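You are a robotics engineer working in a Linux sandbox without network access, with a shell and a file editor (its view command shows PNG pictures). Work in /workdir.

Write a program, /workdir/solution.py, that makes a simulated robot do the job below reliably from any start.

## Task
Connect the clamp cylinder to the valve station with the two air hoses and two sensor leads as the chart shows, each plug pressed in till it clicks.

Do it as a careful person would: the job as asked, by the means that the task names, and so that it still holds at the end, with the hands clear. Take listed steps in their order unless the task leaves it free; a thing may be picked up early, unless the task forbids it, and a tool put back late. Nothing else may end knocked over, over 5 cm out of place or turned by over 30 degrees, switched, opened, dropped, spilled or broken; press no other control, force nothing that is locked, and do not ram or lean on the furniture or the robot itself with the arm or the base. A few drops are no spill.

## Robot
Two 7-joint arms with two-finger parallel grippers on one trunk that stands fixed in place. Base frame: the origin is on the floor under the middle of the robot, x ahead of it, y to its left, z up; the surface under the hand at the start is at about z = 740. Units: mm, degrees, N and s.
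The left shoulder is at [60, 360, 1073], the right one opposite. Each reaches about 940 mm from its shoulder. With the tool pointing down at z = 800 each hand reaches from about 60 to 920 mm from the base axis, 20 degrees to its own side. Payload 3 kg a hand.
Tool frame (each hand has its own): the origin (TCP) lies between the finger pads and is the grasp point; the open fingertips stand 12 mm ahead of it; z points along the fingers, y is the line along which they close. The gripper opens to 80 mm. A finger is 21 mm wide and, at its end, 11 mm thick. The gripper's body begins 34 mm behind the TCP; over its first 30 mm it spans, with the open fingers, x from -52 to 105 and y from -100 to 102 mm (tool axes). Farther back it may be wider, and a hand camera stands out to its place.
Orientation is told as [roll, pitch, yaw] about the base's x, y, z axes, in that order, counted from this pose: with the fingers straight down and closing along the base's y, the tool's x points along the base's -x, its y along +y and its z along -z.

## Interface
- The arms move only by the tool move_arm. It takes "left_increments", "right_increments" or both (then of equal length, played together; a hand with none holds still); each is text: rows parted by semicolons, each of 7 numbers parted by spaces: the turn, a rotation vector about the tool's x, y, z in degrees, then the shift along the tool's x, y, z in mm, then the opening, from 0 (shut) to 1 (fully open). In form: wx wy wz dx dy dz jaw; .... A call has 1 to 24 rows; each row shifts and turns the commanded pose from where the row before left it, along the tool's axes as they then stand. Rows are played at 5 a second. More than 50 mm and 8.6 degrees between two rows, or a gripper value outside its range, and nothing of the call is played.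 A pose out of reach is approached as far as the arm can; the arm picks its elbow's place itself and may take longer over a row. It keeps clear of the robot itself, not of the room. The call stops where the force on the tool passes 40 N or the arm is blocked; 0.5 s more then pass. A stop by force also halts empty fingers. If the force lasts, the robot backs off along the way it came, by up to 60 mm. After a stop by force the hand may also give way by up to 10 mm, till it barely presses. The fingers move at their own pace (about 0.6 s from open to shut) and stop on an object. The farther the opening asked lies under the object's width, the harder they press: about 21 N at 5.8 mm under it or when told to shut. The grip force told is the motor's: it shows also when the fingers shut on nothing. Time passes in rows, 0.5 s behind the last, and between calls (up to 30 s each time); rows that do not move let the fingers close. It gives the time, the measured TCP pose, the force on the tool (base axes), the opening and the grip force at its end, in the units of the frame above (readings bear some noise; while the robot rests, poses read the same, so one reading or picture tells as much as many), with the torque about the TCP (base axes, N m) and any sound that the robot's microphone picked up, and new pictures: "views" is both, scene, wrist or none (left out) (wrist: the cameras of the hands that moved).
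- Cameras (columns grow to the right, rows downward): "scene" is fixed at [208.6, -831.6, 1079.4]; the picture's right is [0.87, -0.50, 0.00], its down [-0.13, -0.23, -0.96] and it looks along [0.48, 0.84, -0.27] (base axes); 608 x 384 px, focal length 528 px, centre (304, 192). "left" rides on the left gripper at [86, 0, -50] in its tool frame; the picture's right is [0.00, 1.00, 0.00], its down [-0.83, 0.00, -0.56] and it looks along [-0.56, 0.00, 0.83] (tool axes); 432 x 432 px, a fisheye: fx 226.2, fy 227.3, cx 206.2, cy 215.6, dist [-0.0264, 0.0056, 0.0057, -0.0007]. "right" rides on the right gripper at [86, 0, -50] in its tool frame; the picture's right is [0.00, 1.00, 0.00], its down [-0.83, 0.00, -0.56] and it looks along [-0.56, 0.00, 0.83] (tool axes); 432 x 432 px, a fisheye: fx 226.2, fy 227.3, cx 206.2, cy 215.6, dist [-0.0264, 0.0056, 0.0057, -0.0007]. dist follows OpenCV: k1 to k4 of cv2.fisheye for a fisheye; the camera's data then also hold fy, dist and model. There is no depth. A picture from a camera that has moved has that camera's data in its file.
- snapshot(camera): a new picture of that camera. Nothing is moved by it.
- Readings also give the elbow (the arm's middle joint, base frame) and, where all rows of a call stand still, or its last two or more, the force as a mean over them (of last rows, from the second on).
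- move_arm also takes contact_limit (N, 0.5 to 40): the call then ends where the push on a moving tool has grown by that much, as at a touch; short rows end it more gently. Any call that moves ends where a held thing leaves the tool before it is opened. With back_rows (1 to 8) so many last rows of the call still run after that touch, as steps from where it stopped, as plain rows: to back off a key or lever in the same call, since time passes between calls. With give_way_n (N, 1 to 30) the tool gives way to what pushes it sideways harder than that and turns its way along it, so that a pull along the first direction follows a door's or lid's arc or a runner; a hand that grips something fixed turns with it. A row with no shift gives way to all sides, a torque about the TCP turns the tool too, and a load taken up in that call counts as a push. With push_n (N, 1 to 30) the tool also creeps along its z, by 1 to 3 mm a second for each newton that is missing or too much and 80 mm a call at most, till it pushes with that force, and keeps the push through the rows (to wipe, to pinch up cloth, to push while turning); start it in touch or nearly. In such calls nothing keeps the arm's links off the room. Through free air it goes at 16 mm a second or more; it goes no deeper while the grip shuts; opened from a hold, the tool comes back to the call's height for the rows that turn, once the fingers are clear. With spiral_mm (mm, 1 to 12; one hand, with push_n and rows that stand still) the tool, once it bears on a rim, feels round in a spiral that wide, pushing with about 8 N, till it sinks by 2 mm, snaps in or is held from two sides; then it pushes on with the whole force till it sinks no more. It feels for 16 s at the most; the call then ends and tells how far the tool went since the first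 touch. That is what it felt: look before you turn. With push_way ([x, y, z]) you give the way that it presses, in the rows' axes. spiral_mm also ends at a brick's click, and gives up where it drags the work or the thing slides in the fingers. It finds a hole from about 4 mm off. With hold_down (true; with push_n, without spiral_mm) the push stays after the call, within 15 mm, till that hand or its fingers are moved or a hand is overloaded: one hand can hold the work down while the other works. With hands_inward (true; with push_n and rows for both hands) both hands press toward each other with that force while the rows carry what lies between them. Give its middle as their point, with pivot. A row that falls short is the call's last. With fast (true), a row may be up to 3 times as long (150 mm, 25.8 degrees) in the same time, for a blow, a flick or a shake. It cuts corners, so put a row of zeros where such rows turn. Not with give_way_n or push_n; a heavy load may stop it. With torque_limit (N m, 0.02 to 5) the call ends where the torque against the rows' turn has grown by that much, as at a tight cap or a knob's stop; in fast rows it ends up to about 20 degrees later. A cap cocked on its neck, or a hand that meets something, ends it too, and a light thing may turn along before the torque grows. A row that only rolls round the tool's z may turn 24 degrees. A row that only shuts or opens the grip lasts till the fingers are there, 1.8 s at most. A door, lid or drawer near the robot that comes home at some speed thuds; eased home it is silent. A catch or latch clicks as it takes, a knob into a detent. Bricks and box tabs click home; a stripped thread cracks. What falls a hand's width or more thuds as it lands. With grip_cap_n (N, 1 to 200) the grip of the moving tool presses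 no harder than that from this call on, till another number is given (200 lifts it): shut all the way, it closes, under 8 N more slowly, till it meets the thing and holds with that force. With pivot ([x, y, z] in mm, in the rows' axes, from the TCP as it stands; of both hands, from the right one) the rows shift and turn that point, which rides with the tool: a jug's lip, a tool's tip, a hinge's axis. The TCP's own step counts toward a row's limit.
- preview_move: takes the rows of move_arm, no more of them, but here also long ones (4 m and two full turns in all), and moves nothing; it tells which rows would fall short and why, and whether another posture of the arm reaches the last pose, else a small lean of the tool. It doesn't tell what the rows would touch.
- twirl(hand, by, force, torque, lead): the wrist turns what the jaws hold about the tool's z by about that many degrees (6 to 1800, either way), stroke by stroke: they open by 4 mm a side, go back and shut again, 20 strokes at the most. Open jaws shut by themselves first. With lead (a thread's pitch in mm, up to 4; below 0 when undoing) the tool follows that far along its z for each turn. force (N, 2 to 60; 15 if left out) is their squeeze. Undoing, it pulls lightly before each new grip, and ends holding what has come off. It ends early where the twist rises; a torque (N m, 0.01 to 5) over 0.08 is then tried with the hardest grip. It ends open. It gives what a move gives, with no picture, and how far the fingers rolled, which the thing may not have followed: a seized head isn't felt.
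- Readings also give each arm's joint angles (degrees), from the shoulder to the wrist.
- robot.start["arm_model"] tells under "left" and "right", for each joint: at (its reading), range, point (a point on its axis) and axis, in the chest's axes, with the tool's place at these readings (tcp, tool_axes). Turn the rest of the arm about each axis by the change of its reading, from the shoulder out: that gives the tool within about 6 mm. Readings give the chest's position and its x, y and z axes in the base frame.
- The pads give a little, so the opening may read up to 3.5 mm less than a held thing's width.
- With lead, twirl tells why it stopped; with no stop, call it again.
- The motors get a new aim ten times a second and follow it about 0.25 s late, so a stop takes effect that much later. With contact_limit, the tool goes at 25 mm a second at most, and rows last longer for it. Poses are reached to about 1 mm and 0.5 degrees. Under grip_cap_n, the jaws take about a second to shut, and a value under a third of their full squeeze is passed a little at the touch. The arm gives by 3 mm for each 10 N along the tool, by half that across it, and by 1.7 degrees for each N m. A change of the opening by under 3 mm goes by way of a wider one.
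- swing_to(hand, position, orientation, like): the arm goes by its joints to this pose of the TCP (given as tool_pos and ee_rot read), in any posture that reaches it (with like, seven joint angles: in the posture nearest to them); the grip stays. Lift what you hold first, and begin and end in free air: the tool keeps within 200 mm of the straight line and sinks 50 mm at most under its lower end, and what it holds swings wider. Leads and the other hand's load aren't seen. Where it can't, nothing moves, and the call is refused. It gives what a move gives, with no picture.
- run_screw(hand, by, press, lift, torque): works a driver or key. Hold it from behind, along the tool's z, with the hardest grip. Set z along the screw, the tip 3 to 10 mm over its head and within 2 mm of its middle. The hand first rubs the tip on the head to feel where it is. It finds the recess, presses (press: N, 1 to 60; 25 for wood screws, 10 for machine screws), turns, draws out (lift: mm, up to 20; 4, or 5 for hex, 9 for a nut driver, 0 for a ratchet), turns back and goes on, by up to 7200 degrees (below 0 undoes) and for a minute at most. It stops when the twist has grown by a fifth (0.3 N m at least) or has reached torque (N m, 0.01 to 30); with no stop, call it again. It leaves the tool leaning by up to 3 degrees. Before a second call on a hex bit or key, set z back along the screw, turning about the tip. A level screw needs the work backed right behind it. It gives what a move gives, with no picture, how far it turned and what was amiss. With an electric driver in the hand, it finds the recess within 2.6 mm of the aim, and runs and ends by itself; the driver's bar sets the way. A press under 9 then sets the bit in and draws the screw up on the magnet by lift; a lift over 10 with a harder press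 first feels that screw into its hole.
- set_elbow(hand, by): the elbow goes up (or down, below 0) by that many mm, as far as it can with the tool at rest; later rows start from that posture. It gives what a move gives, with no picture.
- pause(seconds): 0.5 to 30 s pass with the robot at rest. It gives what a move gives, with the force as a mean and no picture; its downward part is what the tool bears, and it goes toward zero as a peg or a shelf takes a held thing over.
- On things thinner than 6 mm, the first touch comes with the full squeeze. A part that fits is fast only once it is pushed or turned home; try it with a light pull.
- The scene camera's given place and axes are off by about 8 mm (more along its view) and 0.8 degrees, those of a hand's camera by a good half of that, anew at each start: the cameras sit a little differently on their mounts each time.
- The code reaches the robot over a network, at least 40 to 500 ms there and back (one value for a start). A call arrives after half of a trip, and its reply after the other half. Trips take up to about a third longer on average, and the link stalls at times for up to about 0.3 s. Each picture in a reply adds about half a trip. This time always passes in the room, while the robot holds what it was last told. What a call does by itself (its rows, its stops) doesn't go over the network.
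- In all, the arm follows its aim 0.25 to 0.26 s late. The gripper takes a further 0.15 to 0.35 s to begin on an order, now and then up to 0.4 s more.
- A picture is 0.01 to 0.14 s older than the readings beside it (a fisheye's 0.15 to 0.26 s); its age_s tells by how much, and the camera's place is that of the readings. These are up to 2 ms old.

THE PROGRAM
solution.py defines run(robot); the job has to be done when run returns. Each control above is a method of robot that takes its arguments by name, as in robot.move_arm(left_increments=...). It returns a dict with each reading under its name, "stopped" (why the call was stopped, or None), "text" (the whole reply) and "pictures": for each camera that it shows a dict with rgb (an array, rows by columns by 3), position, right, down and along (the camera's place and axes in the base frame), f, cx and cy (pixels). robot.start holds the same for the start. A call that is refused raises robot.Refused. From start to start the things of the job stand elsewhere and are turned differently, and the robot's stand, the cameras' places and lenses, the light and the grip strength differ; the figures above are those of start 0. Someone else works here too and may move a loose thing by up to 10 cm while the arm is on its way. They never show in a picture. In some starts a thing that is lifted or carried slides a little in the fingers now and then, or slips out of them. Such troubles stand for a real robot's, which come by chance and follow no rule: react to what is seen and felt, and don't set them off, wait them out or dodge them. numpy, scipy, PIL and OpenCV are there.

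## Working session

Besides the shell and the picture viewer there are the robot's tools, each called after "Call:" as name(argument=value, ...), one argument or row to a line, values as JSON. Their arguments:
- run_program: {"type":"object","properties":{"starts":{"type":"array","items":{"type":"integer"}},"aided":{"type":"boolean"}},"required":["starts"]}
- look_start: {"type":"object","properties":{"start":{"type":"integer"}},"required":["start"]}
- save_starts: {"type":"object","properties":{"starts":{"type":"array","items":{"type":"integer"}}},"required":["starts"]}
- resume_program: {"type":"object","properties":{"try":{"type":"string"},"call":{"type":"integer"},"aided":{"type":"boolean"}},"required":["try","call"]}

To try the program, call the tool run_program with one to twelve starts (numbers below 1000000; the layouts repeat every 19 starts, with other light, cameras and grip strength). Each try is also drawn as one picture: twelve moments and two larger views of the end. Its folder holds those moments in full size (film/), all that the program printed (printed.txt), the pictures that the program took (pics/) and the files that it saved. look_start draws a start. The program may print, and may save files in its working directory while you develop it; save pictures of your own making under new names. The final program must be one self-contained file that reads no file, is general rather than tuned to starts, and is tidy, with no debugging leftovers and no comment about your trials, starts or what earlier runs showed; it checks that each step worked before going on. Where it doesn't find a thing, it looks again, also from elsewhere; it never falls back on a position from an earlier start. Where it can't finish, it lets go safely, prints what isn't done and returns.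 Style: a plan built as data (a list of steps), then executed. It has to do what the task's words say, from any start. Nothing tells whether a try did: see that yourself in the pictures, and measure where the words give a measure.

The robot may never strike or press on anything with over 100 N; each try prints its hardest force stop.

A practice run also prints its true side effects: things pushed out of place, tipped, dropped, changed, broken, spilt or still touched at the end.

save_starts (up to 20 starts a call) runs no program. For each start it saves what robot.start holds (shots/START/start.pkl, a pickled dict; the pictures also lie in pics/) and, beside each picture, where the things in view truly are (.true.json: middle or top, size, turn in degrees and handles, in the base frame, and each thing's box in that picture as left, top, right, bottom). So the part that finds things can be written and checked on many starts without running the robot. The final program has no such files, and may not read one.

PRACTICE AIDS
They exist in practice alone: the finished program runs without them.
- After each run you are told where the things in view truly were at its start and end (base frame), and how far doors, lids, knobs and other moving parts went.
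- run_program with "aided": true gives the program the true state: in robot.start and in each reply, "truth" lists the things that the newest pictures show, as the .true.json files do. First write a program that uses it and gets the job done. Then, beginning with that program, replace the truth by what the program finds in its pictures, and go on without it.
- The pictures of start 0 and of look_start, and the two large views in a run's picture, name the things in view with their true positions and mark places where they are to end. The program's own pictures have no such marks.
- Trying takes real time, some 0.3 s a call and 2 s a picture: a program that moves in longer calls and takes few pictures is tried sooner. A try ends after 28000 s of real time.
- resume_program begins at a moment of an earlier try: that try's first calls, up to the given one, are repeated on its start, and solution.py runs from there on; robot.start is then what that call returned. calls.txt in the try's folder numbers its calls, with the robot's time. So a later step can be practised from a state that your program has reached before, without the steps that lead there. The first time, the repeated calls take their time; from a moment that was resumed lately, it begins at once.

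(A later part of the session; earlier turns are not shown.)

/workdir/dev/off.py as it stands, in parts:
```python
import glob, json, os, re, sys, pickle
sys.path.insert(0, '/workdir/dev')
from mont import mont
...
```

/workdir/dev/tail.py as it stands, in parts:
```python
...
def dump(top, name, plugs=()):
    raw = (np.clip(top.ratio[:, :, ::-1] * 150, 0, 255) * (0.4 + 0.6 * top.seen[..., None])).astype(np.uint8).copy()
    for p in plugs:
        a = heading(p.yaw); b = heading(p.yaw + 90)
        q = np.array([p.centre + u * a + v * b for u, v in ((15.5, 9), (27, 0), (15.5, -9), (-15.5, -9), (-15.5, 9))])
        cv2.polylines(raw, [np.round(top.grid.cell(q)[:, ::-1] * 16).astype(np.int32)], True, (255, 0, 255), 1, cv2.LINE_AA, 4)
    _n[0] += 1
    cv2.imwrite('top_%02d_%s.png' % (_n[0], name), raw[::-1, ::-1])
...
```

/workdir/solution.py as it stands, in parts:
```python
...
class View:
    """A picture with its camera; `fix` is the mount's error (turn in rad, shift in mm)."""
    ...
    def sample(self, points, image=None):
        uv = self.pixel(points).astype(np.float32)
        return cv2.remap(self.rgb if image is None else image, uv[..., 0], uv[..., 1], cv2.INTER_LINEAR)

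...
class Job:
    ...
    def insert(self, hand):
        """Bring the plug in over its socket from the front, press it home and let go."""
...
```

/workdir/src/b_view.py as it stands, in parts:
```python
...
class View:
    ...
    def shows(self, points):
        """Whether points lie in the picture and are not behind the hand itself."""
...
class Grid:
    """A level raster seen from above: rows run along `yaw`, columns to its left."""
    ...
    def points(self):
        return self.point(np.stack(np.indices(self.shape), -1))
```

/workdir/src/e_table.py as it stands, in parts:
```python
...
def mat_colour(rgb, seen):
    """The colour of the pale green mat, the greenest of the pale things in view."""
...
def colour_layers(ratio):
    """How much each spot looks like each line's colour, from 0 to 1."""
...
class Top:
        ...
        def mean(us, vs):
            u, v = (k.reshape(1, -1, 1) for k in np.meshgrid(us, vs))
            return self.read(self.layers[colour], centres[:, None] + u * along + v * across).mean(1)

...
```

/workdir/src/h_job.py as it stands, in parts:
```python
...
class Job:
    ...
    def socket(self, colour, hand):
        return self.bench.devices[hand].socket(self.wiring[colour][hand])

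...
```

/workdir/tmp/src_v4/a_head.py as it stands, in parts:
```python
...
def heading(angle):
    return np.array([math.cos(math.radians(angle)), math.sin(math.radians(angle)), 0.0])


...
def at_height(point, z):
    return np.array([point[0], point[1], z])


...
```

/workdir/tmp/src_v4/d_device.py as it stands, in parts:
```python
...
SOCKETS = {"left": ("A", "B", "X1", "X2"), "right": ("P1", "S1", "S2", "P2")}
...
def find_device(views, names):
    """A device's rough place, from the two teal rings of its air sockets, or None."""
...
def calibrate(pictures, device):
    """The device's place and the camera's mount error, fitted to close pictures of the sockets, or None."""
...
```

View /workdir/tmp/final_check.png

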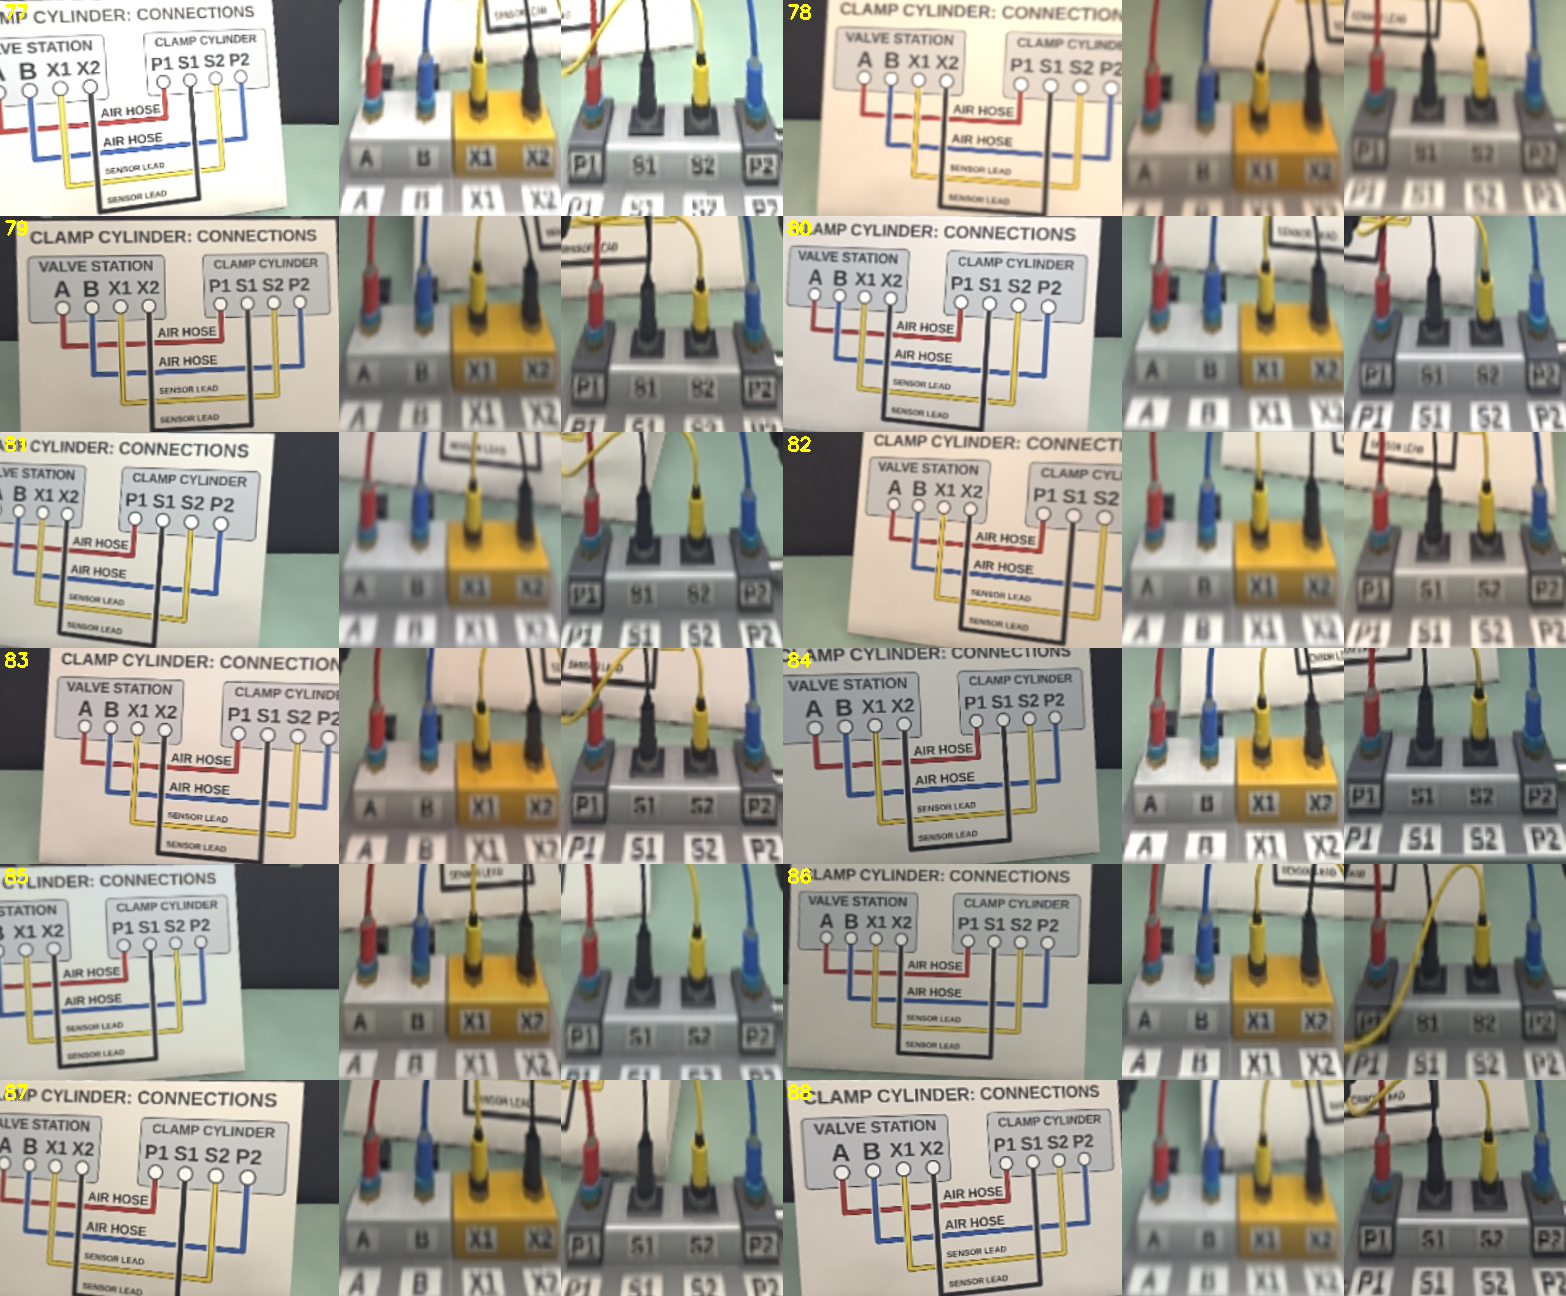

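Call:
run_program(
  starts=[89,90,91,92,93,94,95,96,97,98,99,100],
)

```text
start 89: the program ran to its end; ended at 735 s after 336 calls; force stops 0; side effects: none; picture: runs/026_start89/film.png
truly, at the start (base frame, mm): air hose middle [634.0, 66.0, 745.0]; hose plug middle [647.0, 328.0, 747.0], turned -37.0 degrees; hose plug middle [611.0, -195.0, 747.0], turned -4.0 degrees; air hose middle [505.0, 8.0, 744.0]; hose plug middle [506.0, 319.0, 747.0], turned -15.0 degrees; hose plug middle [492.0, -304.0, 747.0], turned -110.0 degrees; sensor lead middle [640.0, -131.0, 743.0]; sensor plug middle [611.0, 127.0, 747.0], turned -2.0 degrees; sensor plug middle [660.0, -391.0, 747.0], turned -10.0 degrees; sensor lead middle [472.0, 7.0, 743.0]; sensor plug middle [543.0, 202.0, 747.0], turned 148.0 degrees; sensor plug middle [429.0, -198.0, 747.0], turned -13.0 degrees; connection chart middle [894.0, 32.0, 873.0], turned -81.0 degrees
truly, at the end (base frame, mm): air hose middle [734.0, 34.0, 921.0]; hose plug middle [715.0, 175.0, 801.0], turned 0.0 degrees; hose plug middle [715.0, -105.0, 801.0], turned 179.0 degrees; air hose middle [732.0, -64.0, 935.0]; hose plug middle [715.0, 125.0, 801.0], turned 0.0 degrees; hose plug middle [716.0, -255.0, 801.0], turned -179.0 degrees; sensor lead middle [742.0, -53.0, 878.0]; sensor plug middle [715.0, 75.0, 803.0], turned -22.0 degrees; sensor plug middle [715.0, -205.0, 803.0], turned -158.0 degrees; sensor lead middle [731.0, -55.0, 904.0]; sensor plug middle [715.0, 25.0, 803.0], turned -21.0 degrees; sensor plug middle [715.0, -155.0, 803.0], turned -176.0 degrees
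connect line 3: stopped in row 5 (left hand): the held thing left the tool
All eight plugs have clicked in.

start 90: the program ran to its end; ended at 721 s after 324 calls; force stops 0; side effects: none; picture: runs/026_start90/film.png
truly, at the start (base frame, mm): air hose middle [581.0, 10.0, 743.0]; hose plug middle [582.0, 272.0, 747.0], turned -15.0 degrees; hose plug middle [580.0, -252.0, 747.0], turned -18.0 degrees; air hose middle [503.0, -18.0, 744.0]; hose plug middle [529.0, 293.0, 747.0], turned -23.0 degrees; hose plug middle [479.0, -328.0, 747.0], turned 3.0 degrees; sensor lead middle [477.0, 11.0, 743.0]; sensor plug middle [459.0, 270.0, 747.0], turned -9.0 degrees; sensor plug middle [506.0, -247.0, 747.0], turned -3.0 degrees; sensor lead middle [421.0, -93.0, 743.0]; sensor plug middle [404.0, 117.0, 747.0], turned 2.0 degrees; sensor plug middle [439.0, -302.0, 747.0], turned 2.0 degrees; connection chart middle [886.0, -36.0, 873.0], turned -87.0 degrees
truly, at the end (base frame, mm): air hose middle [674.0, -16.0, 923.0]; hose plug middle [665.0, 125.0, 801.0], turned -45.0 degrees; hose plug middle [665.0, -155.0, 801.0], turned -135.0 degrees; air hose middle [688.0, -115.0, 934.0]; hose plug middle [666.0, 75.0, 801.0], turned 0.0 degrees; hose plug middle [666.0, -305.0, 801.0], turned -180.0 degrees; sensor lead middle [657.0, -122.0, 844.0]; sensor plug middle [665.0, 25.0, 803.0], turned 39.0 degrees; sensor plug middle [664.0, -255.0, 803.0], turned 140.0 degrees; sensor lead middle [672.0, -115.0, 909.0]; sensor plug middle [665.0, -26.0, 804.0], turned 0.0 degrees; sensor plug middle [665.0, -205.0, 803.0], turned 178.0 degrees
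connect line 1: stopped in row 5 (right hand): the held thing left the tool
connect line 4: stopped in row 5 (right hand): the held thing left the tool
All eight plugs have clicked in.

start 91: the program ran to its end; ended at 4515 s after 2074 calls; force stops 2, the hardest at 40 N; side effects: none; picture: runs/026_start91/film.png
truly, at the start (base frame, mm): air hose middle [598.0, 24.0, 746.0]; hose plug middle [542.0, 278.0, 747.0], turned 6.0 degrees; hose plug middle [671.0, -227.0, 747.0], turned -166.0 degrees; air hose middle [615.0, -63.0, 743.0]; hose plug middle [613.0, 249.0, 747.0], turned -12.0 degrees; hose plug middle [616.0, -375.0, 747.0], turned -13.0 degrees; sensor lead middle [587.0, -119.0, 743.0]; sensor plug middle [577.0, 141.0, 747.0], turned 1.0 degrees; sensor plug middle [573.0, -378.0, 747.0], turned 176.0 degrees; sensor lead middle [503.0, 0.0, 743.0]; sensor plug middle [490.0, 210.0, 747.0], turned 1.0 degrees; sensor plug middle [515.0, -210.0, 747.0], turned 1.0 degrees
truly, at the end (base frame, mm): air hose middle [539.0, 29.0, 744.0]; hose plug middle [584.0, 276.0, 750.0], turned -69.0 degrees; hose plug middle [600.0, -206.0, 747.0], turned -119.0 degrees; air hose middle [696.0, -119.0, 841.0]; hose plug middle [765.0, 75.0, 801.0], turned 11.0 degrees; hose plug middle [765.0, -305.0, 801.0], turned -178.0 degrees; sensor lead middle [751.0, -109.0, 809.0]; sensor plug middle [765.0, 25.0, 803.0], turned 45.0 degrees; sensor plug middle [765.0, -255.0, 803.0], turned 136.0 degrees; sensor lead middle [739.0, -116.0, 830.0]; sensor plug middle [765.0, -25.0, 803.0], turned 1.0 degrees; sensor plug middle [765.0, -205.0, 803.0], turned -174.0 degrees
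connect line 1: stopped in row 10 (left hand): the force on the tool changed by as much as was asked
connect line 1: stopped in row 11 (left hand): the force on the tool changed by as much as was asked
connect line 1: the red plug is no longer where it was
connect line 1: the red plug is no longer where it was
connect line 1: the right hand did not get hold
connect line 1: the red plug does not click into A
connect line 2: the red plug does not click into A
connect line 2: the red plug does not click into A
connect line 2: the red plugs cannot be laid ready
connect line 2: the red plugs cannot be laid ready
connect line 2: the red plug does not click into A
connect line 2: the red plug does not click into A
connect line 3: the red plug does not click into A
connect line 3: the red plug does not click into A
connect line 3: the red plugs cannot be laid ready
connect line 3: the red plug does not click into A
connect line 3: the red plug does not click into A
connect line 3: the red plug does not click into A
connect line 4: the red plug does not click into A
connect line 4: the red plug does not click into A
connect line 4: the red plug does not click into A
connect line 4: the red plug is no longer where it was
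connect line 4: the red plug does not click into A
connect line 4: the red plug does not click into A
Not done: red plug into A, red plug into P1

start 92: the program ran to its end; ended at 565 s after 280 calls; force stops 0; side effects: none; picture: runs/026_start92/film.png
truly, at the start (base frame, mm): air hose middle [538.0, 84.0, 745.0]; hose plug middle [556.0, 345.0, 747.0], turned -3.0 degrees; hose plug middle [486.0, -171.0, 748.0], turned 166.0 degrees; air hose middle [631.0, -69.0, 743.0]; hose plug middle [625.0, 243.0, 747.0], turned -7.0 degrees; hose plug middle [636.0, -381.0, 747.0], turned -9.0 degrees; sensor lead middle [511.0, -8.0, 743.0]; sensor plug middle [477.0, 250.0, 747.0], turned -14.0 degrees; sensor plug middle [554.0, -263.0, 747.0], turned -1.0 degrees; sensor lead middle [446.0, -3.0, 743.0]; sensor plug middle [433.0, 208.0, 747.0], turned 1.0 degrees; sensor plug middle [458.0, -213.0, 747.0], turned 1.0 degrees
truly, at the end (base frame, mm): air hose middle [734.0, 35.0, 921.0]; hose plug middle [715.0, 175.0, 801.0], turned 22.0 degrees; hose plug middle [715.0, -105.0, 801.0], turned 158.0 degrees; air hose middle [720.0, -65.0, 935.0]; hose plug middle [715.0, 125.0, 801.0], turned -1.0 degrees; hose plug middle [715.0, -255.0, 801.0], turned 174.0 degrees; sensor lead middle [737.0, -54.0, 857.0]; sensor plug middle [716.0, 75.0, 804.0], turned 0.0 degrees; sensor plug middle [716.0, -205.0, 803.0], turned 179.0 degrees; sensor lead middle [732.0, -54.0, 903.0]; sensor plug middle [715.0, 25.0, 803.0], turned -3.0 degrees; sensor plug middle [715.0, -155.0, 803.0], turned -179.0 degrees
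All eight plugs have clicked in.

start 93: the program ran to its end; ended at 679 s after 316 calls; force stops 0; side effects: none; picture: runs/026_start93/film.png
truly, at the start (base frame, mm): air hose middle [645.0, 64.0, 745.0]; hose plug middle [570.0, 312.0, 747.0], turned -62.0 degrees; hose plug middle [673.0, -195.0, 747.0], turned -170.0 degrees; air hose middle [657.0, -72.0, 745.0]; hose plug middle [708.0, 228.0, 747.0], turned 155.0 degrees; hose plug middle [688.0, -379.0, 747.0], turned 9.0 degrees; sensor lead middle [603.0, 47.0, 743.0]; sensor plug middle [610.0, 305.0, 747.0], turned -154.0 degrees; sensor plug middle [595.0, -213.0, 747.0], turned -18.0 degrees; sensor lead middle [518.0, 68.0, 743.0]; sensor plug middle [486.0, 276.0, 747.0], turned 6.0 degrees; sensor plug middle [550.0, -140.0, 747.0], turned 6.0 degrees; connection chart middle [938.0, -96.0, 873.0], turned -97.0 degrees
truly, at the end (base frame, mm): air hose middle [772.0, 35.0, 923.0]; hose plug middle [765.0, 175.0, 801.0], turned -22.0 degrees; hose plug middle [765.0, -105.0, 801.0], turned -156.0 degrees; air hose middle [776.0, -65.0, 935.0]; hose plug middle [766.0, 125.0, 801.0], turned -21.0 degrees; hose plug middle [765.0, -255.0, 801.0], turned -158.0 degrees; sensor lead middle [780.0, -54.0, 850.0]; sensor plug middle [765.0, 75.0, 804.0], turned 0.0 degrees; sensor plug middle [766.0, -205.0, 803.0], turned -176.0 degrees; sensor lead middle [774.0, -55.0, 905.0]; sensor plug middle [765.0, 25.0, 803.0], turned -2.0 degrees; sensor plug middle [765.0, -155.0, 803.0], turned -180.0 degrees; connection chart middle [938.0, -96.0, 873.0], turned -97.0 degrees
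All eight plugs have clicked in.

start 94: the program ran to its end; ended at 795 s after 408 calls; force stops 0; side effects: none; picture: runs/026_start94/film.png
truly, at the start (base frame, mm): air hose middle [594.0, -79.0, 745.0]; hose plug middle [536.0, 173.0, 747.0], turned 20.0 degrees; hose plug middle [609.0, -340.0, 747.0], turned -178.0 degrees; air hose middle [584.0, -28.0, 743.0]; hose plug middle [604.0, 282.0, 747.0], turned -170.0 degrees; hose plug middle [563.0, -338.0, 747.0], turned -11.0 degrees; sensor lead middle [455.0, 6.0, 743.0]; sensor plug middle [503.0, 262.0, 747.0], turned -22.0 degrees; sensor plug middle [407.0, -250.0, 747.0], turned -22.0 degrees; sensor lead middle [395.0, -3.0, 743.0]; sensor plug middle [430.0, 204.0, 747.0], turned -12.0 degrees; sensor plug middle [359.0, -211.0, 747.0], turned -12.0 degrees; connection chart middle [869.0, -97.0, 873.0], turned -82.0 degrees
truly, at the end (base frame, mm): air hose middle [683.0, 35.0, 921.0]; hose plug middle [665.0, 175.0, 801.0], turned 27.0 degrees; hose plug middle [665.0, -105.0, 801.0], turned 155.0 degrees; air hose middle [667.0, -65.0, 935.0]; hose plug middle [665.0, 125.0, 801.0], turned 1.0 degrees; hose plug middle [665.0, -255.0, 801.0], turned 180.0 degrees; sensor lead middle [689.0, -53.0, 866.0]; sensor plug middle [665.0, 75.0, 803.0], turned 0.0 degrees; sensor plug middle [665.0, -205.0, 803.0], turned -180.0 degrees; sensor lead middle [680.0, -54.0, 904.0]; sensor plug middle [665.0, 25.0, 803.0], turned 0.0 degrees; sensor plug middle [665.0, -155.0, 803.0], turned -179.0 degrees; connection chart middle [869.0, -97.0, 873.0], turned -82.0 degrees
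connect line 1: stopped in row 11 (left hand): the held thing left the tool
connect line 1: stopped in row 11 (left hand): the held thing left the tool
connect line 2: stopped in row 5 (right hand): the held thing left the tool
connect line 4: stopped in row 10 (left hand): the held thing left the tool
All eight plugs have clicked in.

start 95: the program ran to its end; ended at 626 s after 297 calls; force stops 0; side effects: none; picture: runs/026_start95/film.png
truly, at the start (base frame, mm): air hose middle [644.0, -157.0, 743.0]; hose plug middle [687.0, 101.0, 747.0], turned -26.0 degrees; hose plug middle [601.0, -416.0, 747.0], turned -168.0 degrees; air hose middle [707.0, -113.0, 743.0]; hose plug middle [717.0, 199.0, 747.0], turned -10.0 degrees; hose plug middle [697.0, -424.0, 747.0], turned -12.0 degrees; sensor lead middle [544.0, -46.0, 743.0]; sensor plug middle [498.0, 203.0, 747.0], turned 175.0 degrees; sensor plug middle [608.0, -296.0, 747.0], turned 4.0 degrees; sensor lead middle [562.0, -75.0, 744.0]; sensor plug middle [564.0, 135.0, 747.0], turned -179.0 degrees; sensor plug middle [551.0, -285.0, 747.0], turned -4.0 degrees
truly, at the end (base frame, mm): air hose middle [784.0, -66.0, 921.0]; hose plug middle [765.0, 75.0, 801.0], turned 0.0 degrees; hose plug middle [765.0, -205.0, 801.0], turned -180.0 degrees; air hose middle [772.0, -166.0, 935.0]; hose plug middle [765.0, 25.0, 801.0], turned -3.0 degrees; hose plug middle [766.0, -355.0, 801.0], turned -178.0 degrees; sensor lead middle [778.0, -154.0, 844.0]; sensor plug middle [766.0, -25.0, 803.0], turned -20.0 degrees; sensor plug middle [765.0, -305.0, 804.0], turned -159.0 degrees; sensor lead middle [781.0, -154.0, 905.0]; sensor plug middle [765.0, -75.0, 803.0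], turned -45.0 degrees; sensor plug middle [765.0, -255.0, 803.0], turned -136.0 degrees
All eight plugs have clicked in.

start 96: the program ran to its end; ended at 579 s after 279 calls; force stops 0; side effects: none; picture: runs/026_start96/film.png
truly, at the start (base frame, mm): air hose middle [661.0, 90.0, 743.0]; hose plug middle [629.0, 350.0, 747.0], turned 3.0 degrees; hose plug middle [692.0, -170.0, 747.0], turned 8.0 degrees; air hose middle [607.0, -50.0, 745.0]; hose plug middle [667.0, 256.0, 748.0], turned -106.0 degrees; hose plug middle [561.0, -358.0, 747.0], turned -10.0 degrees; sensor lead middle [523.0, 45.0, 743.0]; sensor plug middle [559.0, 303.0, 747.0], turned -20.0 degrees; sensor plug middle [486.0, -213.0, 747.0], turned -19.0 degrees; sensor lead middle [488.0, 33.0, 743.0]; sensor plug middle [524.0, 241.0, 747.0], turned -13.0 degrees; sensor plug middle [451.0, -174.0, 747.0], turned -13.0 degrees
truly, at the end (base frame, mm): air hose middle [777.0, 37.0, 922.0]; hose plug middle [765.0, 175.0, 801.0], turned 0.0 degrees; hose plug middle [765.0, -105.0, 801.0], turned -180.0 degrees; air hose middle [783.0, -65.0, 934.0]; hose plug middle [765.0, 125.0, 801.0], turned 0.0 degrees; hose plug middle [765.0, -255.0, 801.0], turned -179.0 degrees; sensor lead middle [777.0, -56.0, 849.0]; sensor plug middle [765.0, 75.0, 803.0], turned 0.0 degrees; sensor plug middle [765.0, -205.0, 803.0], turned 180.0 degrees; sensor lead middle [777.0, -56.0, 905.0]; sensor plug middle [765.0, 25.0, 803.0], turned -1.0 degrees; sensor plug middle [765.0, -155.0, 803.0], turned 180.0 degrees
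All eight plugs have clicked in.

start 97: the program ran to its end; ended at 675 s after 298 calls; force stops 0; side effects: none; picture: runs/026_start97/film.png
truly, at the start (base frame, mm): air hose middle [547.0, -61.0, 745.0]; hose plug middle [577.0, 198.0, 747.0], turned 8.0 degrees; hose plug middle [478.0, -311.0, 747.0], turned -26.0 degrees; air hose middle [466.0, -44.0, 746.0]; hose plug middle [423.0, 259.0, 747.0], turned 1.0 degrees; hose plug middle [595.0, -320.0, 747.0], turned -142.0 degrees; sensor lead middle [558.0, -77.0, 743.0]; sensor plug middle [507.0, 174.0, 747.0], turned -177.0 degrees; sensor plug middle [617.0, -324.0, 747.0], turned 30.0 degrees; sensor lead middle [481.0, 33.0, 743.0]; sensor plug middle [491.0, 243.0, 747.0], turned -6.0 degrees; sensor plug middle [469.0, -176.0, 747.0], turned 136.0 degrees; connection chart middle [850.0, -80.0, 873.0], turned -94.0 degrees
truly, at the end (base frame, mm): air hose middle [681.0, 34.0, 922.0]; hose plug middle [665.0, 175.0, 801.0], turned 0.0 degrees; hose plug middle [665.0, -105.0, 802.0], turned -177.0 degrees; air hose middle [686.0, -65.0, 933.0]; hose plug middle [665.0, 125.0, 801.0], turned 0.0 degrees; hose plug middle [665.0, -255.0, 801.0], turned 177.0 degrees; sensor lead middle [688.0, -54.0, 860.0]; sensor plug middle [665.0, 74.0, 803.0], turned 0.0 degrees; sensor plug middle [665.0, -205.0, 803.0], turned -163.0 degrees; sensor lead middle [678.0, -55.0, 905.0]; sensor plug middle [665.0, 25.0, 803.0], turned -31.0 degrees; sensor plug middle [665.0, -155.0, 803.0], turned -154.0 degrees; connection chart middle [850.0, -80.0, 873.0], turned -94.0 degrees
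All eight plugs have clicked in.

start 98: the program ran to its end; ended at 835 s after 374 calls; force stops 0; side effects: none; picture: runs/026_start98/film.png
truly, at the start (base frame, mm): air hose middle [655.0, 41.0, 745.0]; hose plug middle [670.0, 302.0, 747.0], turned -4.0 degrees; hose plug middle [608.0, -216.0, 747.0], turned 169.0 degrees; air hose middle [627.0, -24.0, 743.0]; hose plug middle [579.0, 284.0, 747.0], turned -4.0 degrees; hose plug middle [662.0, -333.0, 747.0], turned -1.0 degrees; sensor lead middle [475.0, 58.0, 743.0]; sensor plug middle [532.0, 312.0, 747.0], turned -23.0 degrees; sensor plug middle [419.0, -196.0, 747.0], turned -23.0 degrees; sensor lead middle [504.0, 49.0, 745.0]; sensor plug middle [470.0, 256.0, 747.0], turned 8.0 degrees; sensor plug middle [500.0, -158.0, 747.0], turned 171.0 degrees; connection chart middle [899.0, -58.0, 873.0], turned -86.0 degrees
truly, at the end (base frame, mm): air hose middle [736.0, 34.0, 921.0]; hose plug middle [715.0, 175.0, 802.0], turned 23.0 degrees; hose plug middle [715.0, -105.0, 801.0], turned 158.0 degrees; air hose middle [722.0, -65.0, 935.0]; hose plug middle [715.0, 125.0, 801.0], turned 0.0 degrees; hose plug middle [716.0, -255.0, 801.0], turned -180.0 degrees; sensor lead middle [744.0, -54.0, 877.0]; sensor plug middle [716.0, 75.0, 803.0], turned 0.0 degrees; sensor plug middle [714.0, -205.0, 803.0], turned -180.0 degrees; sensor lead middle [732.0, -53.0, 903.0]; sensor plug middle [715.0, 25.0, 803.0], turned 44.0 degrees; sensor plug middle [715.0, -155.0, 804.0], turned 139.0 degrees
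connect line 3: the black plug does not click into X2
All eight plugs have clicked in.

start 99: the program ran to its end; ended at 619 s after 297 calls; force stops 0; side effects: none; picture: runs/026_start99/film.png
truly, at the start (base frame, mm): air hose middle [701.0, 27.0, 743.0]; hose plug middle [709.0, 289.0, 747.0], turned -17.0 degrees; hose plug middle [692.0, -235.0, 747.0], turned -19.0 degrees; air hose middle [578.0, -52.0, 743.0]; hose plug middle [567.0, 259.0, 747.0], turned 3.0 degrees; hose plug middle [589.0, -364.0, 747.0], turned -1.0 degrees; sensor lead middle [626.0, -167.0, 743.0]; sensor plug middle [659.0, 91.0, 747.0], turned -19.0 degrees; sensor plug middle [594.0, -426.0, 747.0], turned -18.0 degrees; sensor lead middle [537.0, -20.0, 743.0]; sensor plug middle [558.0, 189.0, 747.0], turned 0.0 degrees; sensor plug middle [516.0, -229.0, 747.0], turned -1.0 degrees
truly, at the end (base frame, mm): air hose middle [783.0, -15.0, 921.0]; hose plug middle [765.0, 125.0, 801.0], turned 0.0 degrees; hose plug middle [765.0, -155.0, 801.0], turned -179.0 degrees; air hose middle [770.0, -115.0, 935.0]; hose plug middle [765.0, 75.0, 801.0], turned -1.0 degrees; hose plug middle [765.0, -305.0, 801.0], turned -179.0 degrees; sensor lead middle [788.0, -103.0, 872.0]; sensor plug middle [765.0, 25.0, 803.0], turned 22.0 degrees; sensor plug middle [765.0, -255.0, 803.0], turned 155.0 degrees; sensor lead middle [779.0, -103.0, 904.0]; sensor plug middle [764.0, -25.0, 803.0], turned 1.0 degrees; sensor plug middle [765.0, -205.0, 803.0], turned -175.0 degrees
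All eight plugs have clicked in.

start 100: the program ran to its end; ended at 872 s after 430 calls; force stops 0; side effects: none; picture: runs/026_start100/film.png
truly, at the start (base frame, mm): air hose middle [573.0, 32.0, 743.0]; hose plug middle [569.0, 292.0, 747.0], turned -12.0 degrees; hose plug middle [582.0, -229.0, 747.0], turned -14.0 degrees; air hose middle [564.0, -20.0, 745.0]; hose plug middle [604.0, 289.0, 747.0], turned 172.0 degrees; hose plug middle [536.0, -331.0, 747.0], turned -4.0 degrees; sensor lead middle [604.0, -101.0, 743.0]; sensor plug middle [618.0, 159.0, 747.0], turned -14.0 degrees; sensor plug middle [589.0, -361.0, 747.0], turned -14.0 degrees; sensor lead middle [545.0, 22.0, 743.0]; sensor plug middle [549.0, 233.0, 747.0], turned -2.0 degrees; sensor plug middle [536.0, -188.0, 747.0], turned 178.0 degrees
truly, at the end (base frame, mm): air hose middle [769.0, -14.0, 924.0]; hose plug middle [765.0, 125.0, 801.0], turned -46.0 degrees; hose plug middle [765.0, -155.0, 801.0], turned -113.0 degrees; air hose middle [775.0, -115.0, 936.0]; hose plug middle [765.0, 75.0, 801.0], turned -13.0 degrees; hose plug middle [766.0, -305.0, 801.0], turned -173.0 degrees; sensor lead middle [756.0, -125.0, 816.0]; sensor plug middle [765.0, 25.0, 803.0], turned -45.0 degrees; sensor plug middle [765.0, -255.0, 803.0], turned -133.0 degrees; sensor lead middle [769.0, -112.0, 907.0]; sensor plug middle [766.0, -25.0, 803.0], turned 25.0 degrees; sensor plug middle [765.0, -205.0, 803.0], turned 157.0 degrees
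connect line 1: stopped in row 11 (left hand): the held thing left the tool
connect line 2: the plug has slipped from the left hand
connect line 2: stopped in row 15 (left hand): the held thing left the tool
connect line 3: stopped in row 11 (left hand): the held thing left the tool
connect line 3: the plug has slipped from the left hand
All eight plugs have clicked in.
```

View /workdir/runs/026_start91/film.png

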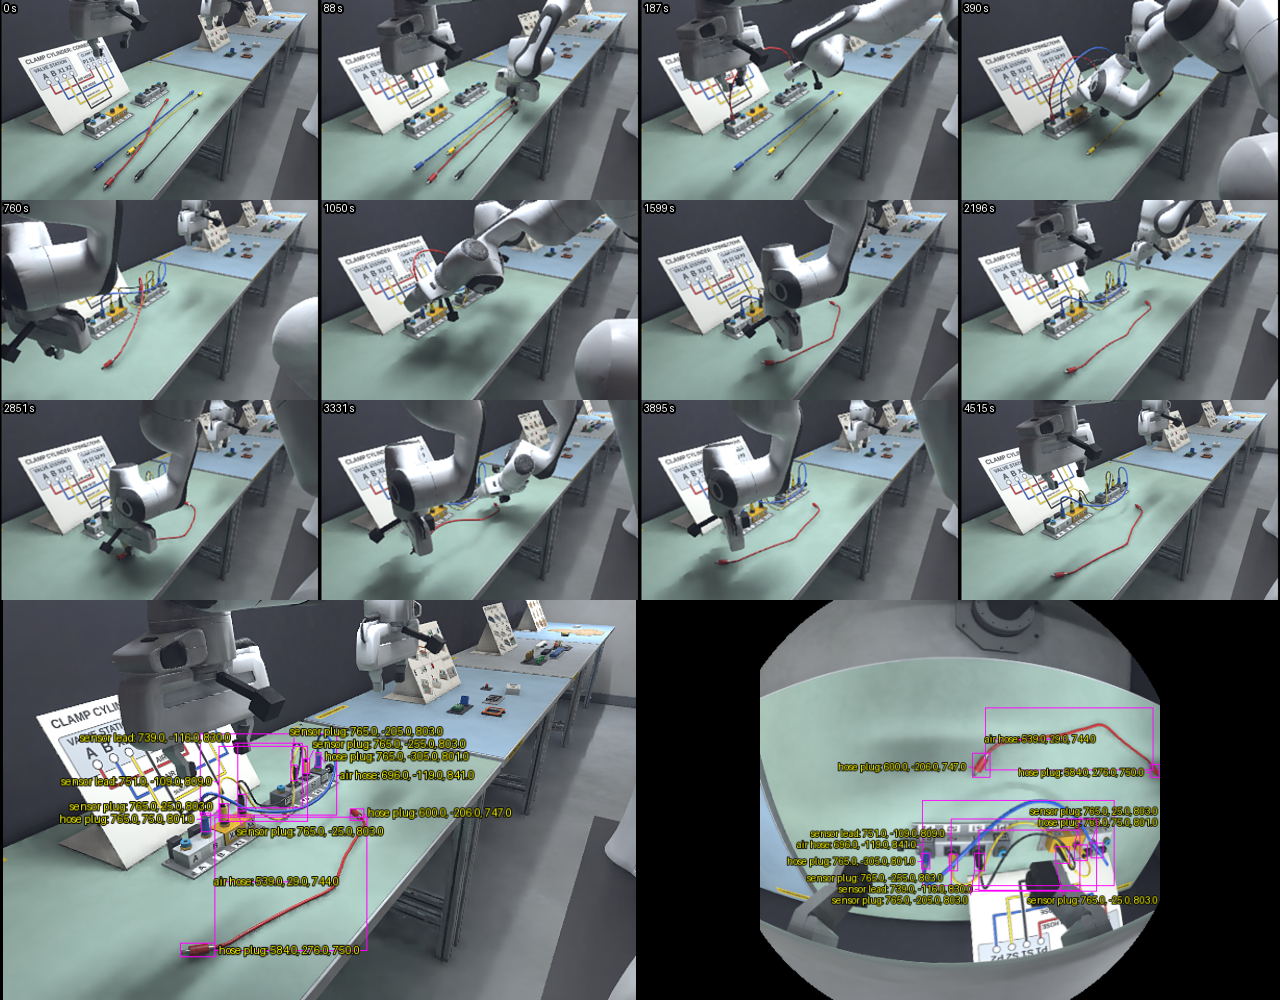

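```bash
cd /workdir; cp solution.py tmp/final_v1.py; cp -r src tmp/src_v5; ls runs/026_start91/pics/*.png | wc -l; ls runs/026_start91/pics/*.png | sort -V | head -60 | xargs -n1 basename | tr '\n' ' '; cat runs/026_start91/pics/$(ls runs/026_start91/pics | grep json | sort -V | sed -n 20p)
```

```text
308
000_left.png 000_right.png 000_scene.png 003_left.png 004_right.png 009_left.png 013_left.png 017_left.png 020_left.png 025_right.png 029_right.png 033_right.png 036_right.png 041_right.png 045_left.png 046_right.png 050_left.png 051_right.png 055_right.png 072_left.png 073_right.png 077_left.png 087_right.png 129_left.png 130_right.png 134_left.png 135_right.png 138_left.png 148_right.png 184_left.png 185_right.png 189_left.png 190_right.png 193_left.png 202_right.png 236_left.png 237_right.png 241_left.png 242_right.png 246_left.png 255_right.png 290_left.png 295_right.png 298_right.png 301_left.png 302_right.png 305_left.png 306_right.png 309_left.png 310_right.png 313_left.png 314_right.png 317_left.png 318_right.png 322_left.png 323_right.png 327_left.png 331_right.png 334_right.png 368_left.png {"position": [483.7, 219.9, 1088.1], "right": [0.0003, 1.0, 0.0005], "down": [0.8781, -0.0005, 0.4784], "along": [0.4784, 0.0003, -0.8781], "f": 226.2, "cx": 206.2, "cy": 215.6, "fy": 227.3, "dist": [-0.0264, 0.0056, 0.0057, -0.0007], "model": "fisheye", "age_s": 0.163}
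```

```bash
cd /workdir; cat > dev/k2.py <<'E'
import numpy as np, cv2, json, glob, importlib.util, sys
sys.dont_write_bytecode=True
def load(p='/workdir/solution.py'):
    s=importlib.util.spec_from_file_location('s',p); m=importlib.util.module_from_spec(s); s.loader.exec_module(m); m.log=lambda *a:None; return m
m=load()
def view(f,fix=None):
    d=json.load(open(f[:-4]+'.json')); d['rgb']=cv2.imread(f)[:,:,::-1].copy(); return m.View(d,fix)
lean=lambda v: np.degrees(np.arcsin(v.tool[0,2]))
E
python3 - <<'E'
import sys; sys.path.insert(0,'/workdir/dev')
from k2 import *
x,y=765,-90; out=[]
for n,dy in (('290_left',140),('295_right',-140),('298_right',-140),('327_left',140),('331_right',-140),('334_right',-140)):
    v=view(f'/workdir/runs/026_start91/pics/{n}.png')
    dn,ac=(k[...,None] for k in np.mgrid[-90:70:0.45,-115:115:0.45])
    t=v.sample(np.array([x,y+dy,790.])-dn*m.UP-ac*m.LEFT)[:,:,::-1].copy(); cv2.putText(t,n,(4,18),0,0.6,(0,255,255),2); out.append(t)
cv2.imwrite('/workdir/tmp/c91.png',np.vstack([np.hstack(out[:3]),np.hstack(out[3:])]))
E
```

```text
(no output)
```

View /workdir/tmp/c91.png

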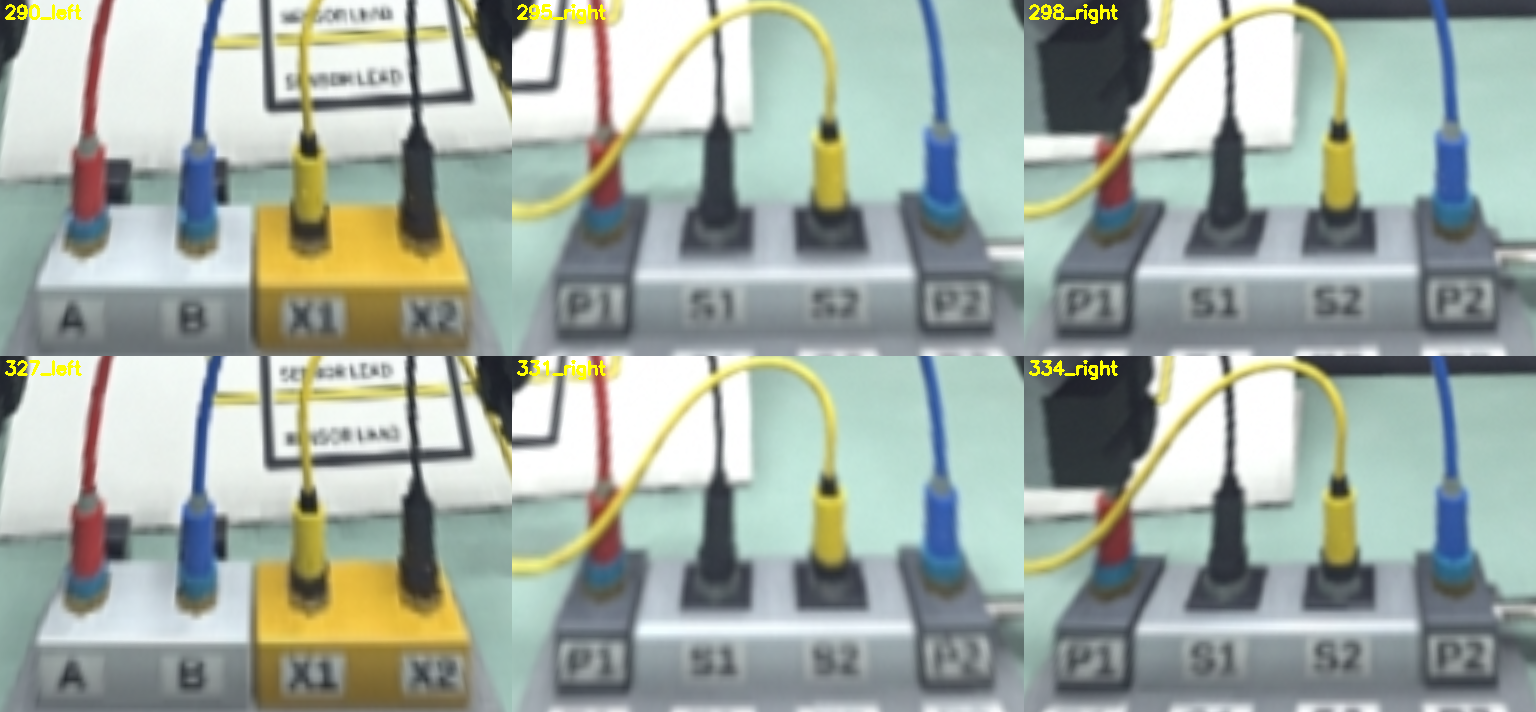

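```bash
cd /workdir; cat > dev/k3.py <<'E'
import sys, pickle, os; sys.path.insert(0,'/workdir/dev')
from k2 import *
from multiprocessing import Pool
W={'red':('A','P1'),'blue':('B','P2'),'yellow':('X1','S2'),'black':('X2','S1')}
def one(run):
    fs=sorted(glob.glob(run+'/pics/*_left.png')+glob.glob(run+'/pics/*_right.png'),key=lambda f:int(os.path.basename(f).split('_')[0]))
    fs=[f for f in fs if not os.path.basename(f).startswith('000')]
    vs=[view(f) for f in fs]; out=[]
    for k,(hand,names) in enumerate(m.SOCKETS.items()):
        d=m.find_device(vs[:2],names)
        d,fix=m.calibrate([v.picture for v in vs[2+4*k:6+4*k]],d)
        for f,v in zip(fs,vs):
            if hand in f and abs(lean(v)-8)<1.5 and abs(v.tcp[1]-d.centre[1])<70 and abs(v.tcp[0]-d.centre[0]+150)<45 and v.tcp[2]>900:
                v=m.View(v.picture,fix)
                floor=m.Grid(m.at_height(d.centre-130*m.AHEAD,m.TABLE),(70,200),3.0).points()
                mat=m.mat_colour(v.sample(floor)+np.float32(2),v.shows(floor))
                up,ac=(q[...,None] for q in np.mgrid[0:40:1.0,-8:8.1:1.0])
                for c,ns in W.items():
                    rgb=v.sample(d.socket(ns[k])+up*m.UP+ac*m.heading(d.yaw+90))+np.float32(2)
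                    out.append((f,ns[k],c,rgb/mat))
    return out
if __name__=='__main__':
    R=sum(Pool(4).map(one,sorted(glob.glob('/workdir/runs/02[5-9]_start*'))),[])
    pickle.dump(R,open('/workdir/tmp/stands.pkl','wb')); print(len(R))
E
python3 dev/k3.py; python3 - <<'E'
import sys,pickle; sys.path.insert(0,'/workdir/dev')
from k2 import *
R=pickle.load(open('/workdir/tmp/stands.pkl','rb'))
for c in m.COLOURS:
    P=np.array([m.colour_layers(r)[c][:,3:14].mean(1) for f,n,cc,r in R if cc==c and 'start91' not in f]); print(c,np.round(np.median(P,0)[::2]*10).astype(int))
rows=[]
for f,n,c,r in R:
    L=m.colour_layers(r)[c]
    rows.append((L[11:24,3:14].mean(),L[5:28,3:14].mean(),f.split('runs/')[1].replace('/pics',''),n))
for r in sorted(rows)[:40]: print('%.2f %.2f %s %s'%r)
E
```

```text
456
red [8 9 9 9 9 9 9 9 9 9 9 6 3 1 0 0 0 2 3 3]
blue [10 10 10 10 10 10 10 10 10 10 10  8  3  1  0  0  0  3  3  3]
yellow [10 10 10 10 10 10 10 10 10 10 10 10  9  5  1  0  1  2  2  2]
black [10 10 10 10 10 10 10 10 10 10 10 10 10 10  9  7  5  4  3  2]
0.00 0.00 026_start91/1088_left.png A
0.00 0.00 026_start91/1091_left.png A
0.00 0.00 026_start91/1095_right.png P1
0.00 0.00 026_start91/1098_right.png P1
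0.00 0.00 026_start91/1475_left.png A
0.00 0.00 026_start91/1478_left.png A
0.00 0.00 026_start91/1482_right.png P1
0.00 0.00 026_start91/1485_right.png P1
0.00 0.00 026_start91/2144_left.png A
0.00 0.00 026_start91/2147_left.png A
0.00 0.00 026_start91/2151_right.png P1
0.00 0.00 026_start91/2154_right.png P1
0.00 0.00 026_start91/875_left.png A
0.00 0.00 026_start91/878_left.png A
0.00 0.00 026_start91/916_right.png P1
0.00 0.00 026_start91/919_right.png P1
0.10 0.22 026_start91/2144_left.png X1
0.24 0.28 026_start91/331_right.png P1
0.27 0.33 026_start91/298_right.png P1
0.28 0.29 026_start91/295_right.png P1
0.29 0.36 026_start91/334_right.png P1
0.40 0.48 026_start91/1088_left.png X1
0.42 0.49 026_start91/1475_left.png X1
0.45 0.52 026_start91/2154_right.png S1
0.67 0.59 025_start81/323_left.png A
0.67 0.61 026_start95/340_right.png P1
0.68 0.61 026_start95/332_right.png P1
0.70 0.61 025_start81/427_left.png A
0.72 0.67 026_start91/875_left.png X1
0.72 0.62 025_start84/496_right.png P1
0.74 0.64 025_start86/377_left.png A
0.74 0.66 026_start93/354_right.png P1
0.74 0.64 025_start84/504_right.png P1
0.75 0.67 026_start93/362_right.png P1
0.75 0.67 026_start96/315_right.png P1
0.76 0.67 026_start96/323_right.png P1
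0.76 0.66 025_start78/341_right.png P1
0.76 0.66 025_start78/333_right.png P1
0.77 0.67 026_start92/323_right.png P1
0.77 0.67 026_start94/456_right.png P1
```

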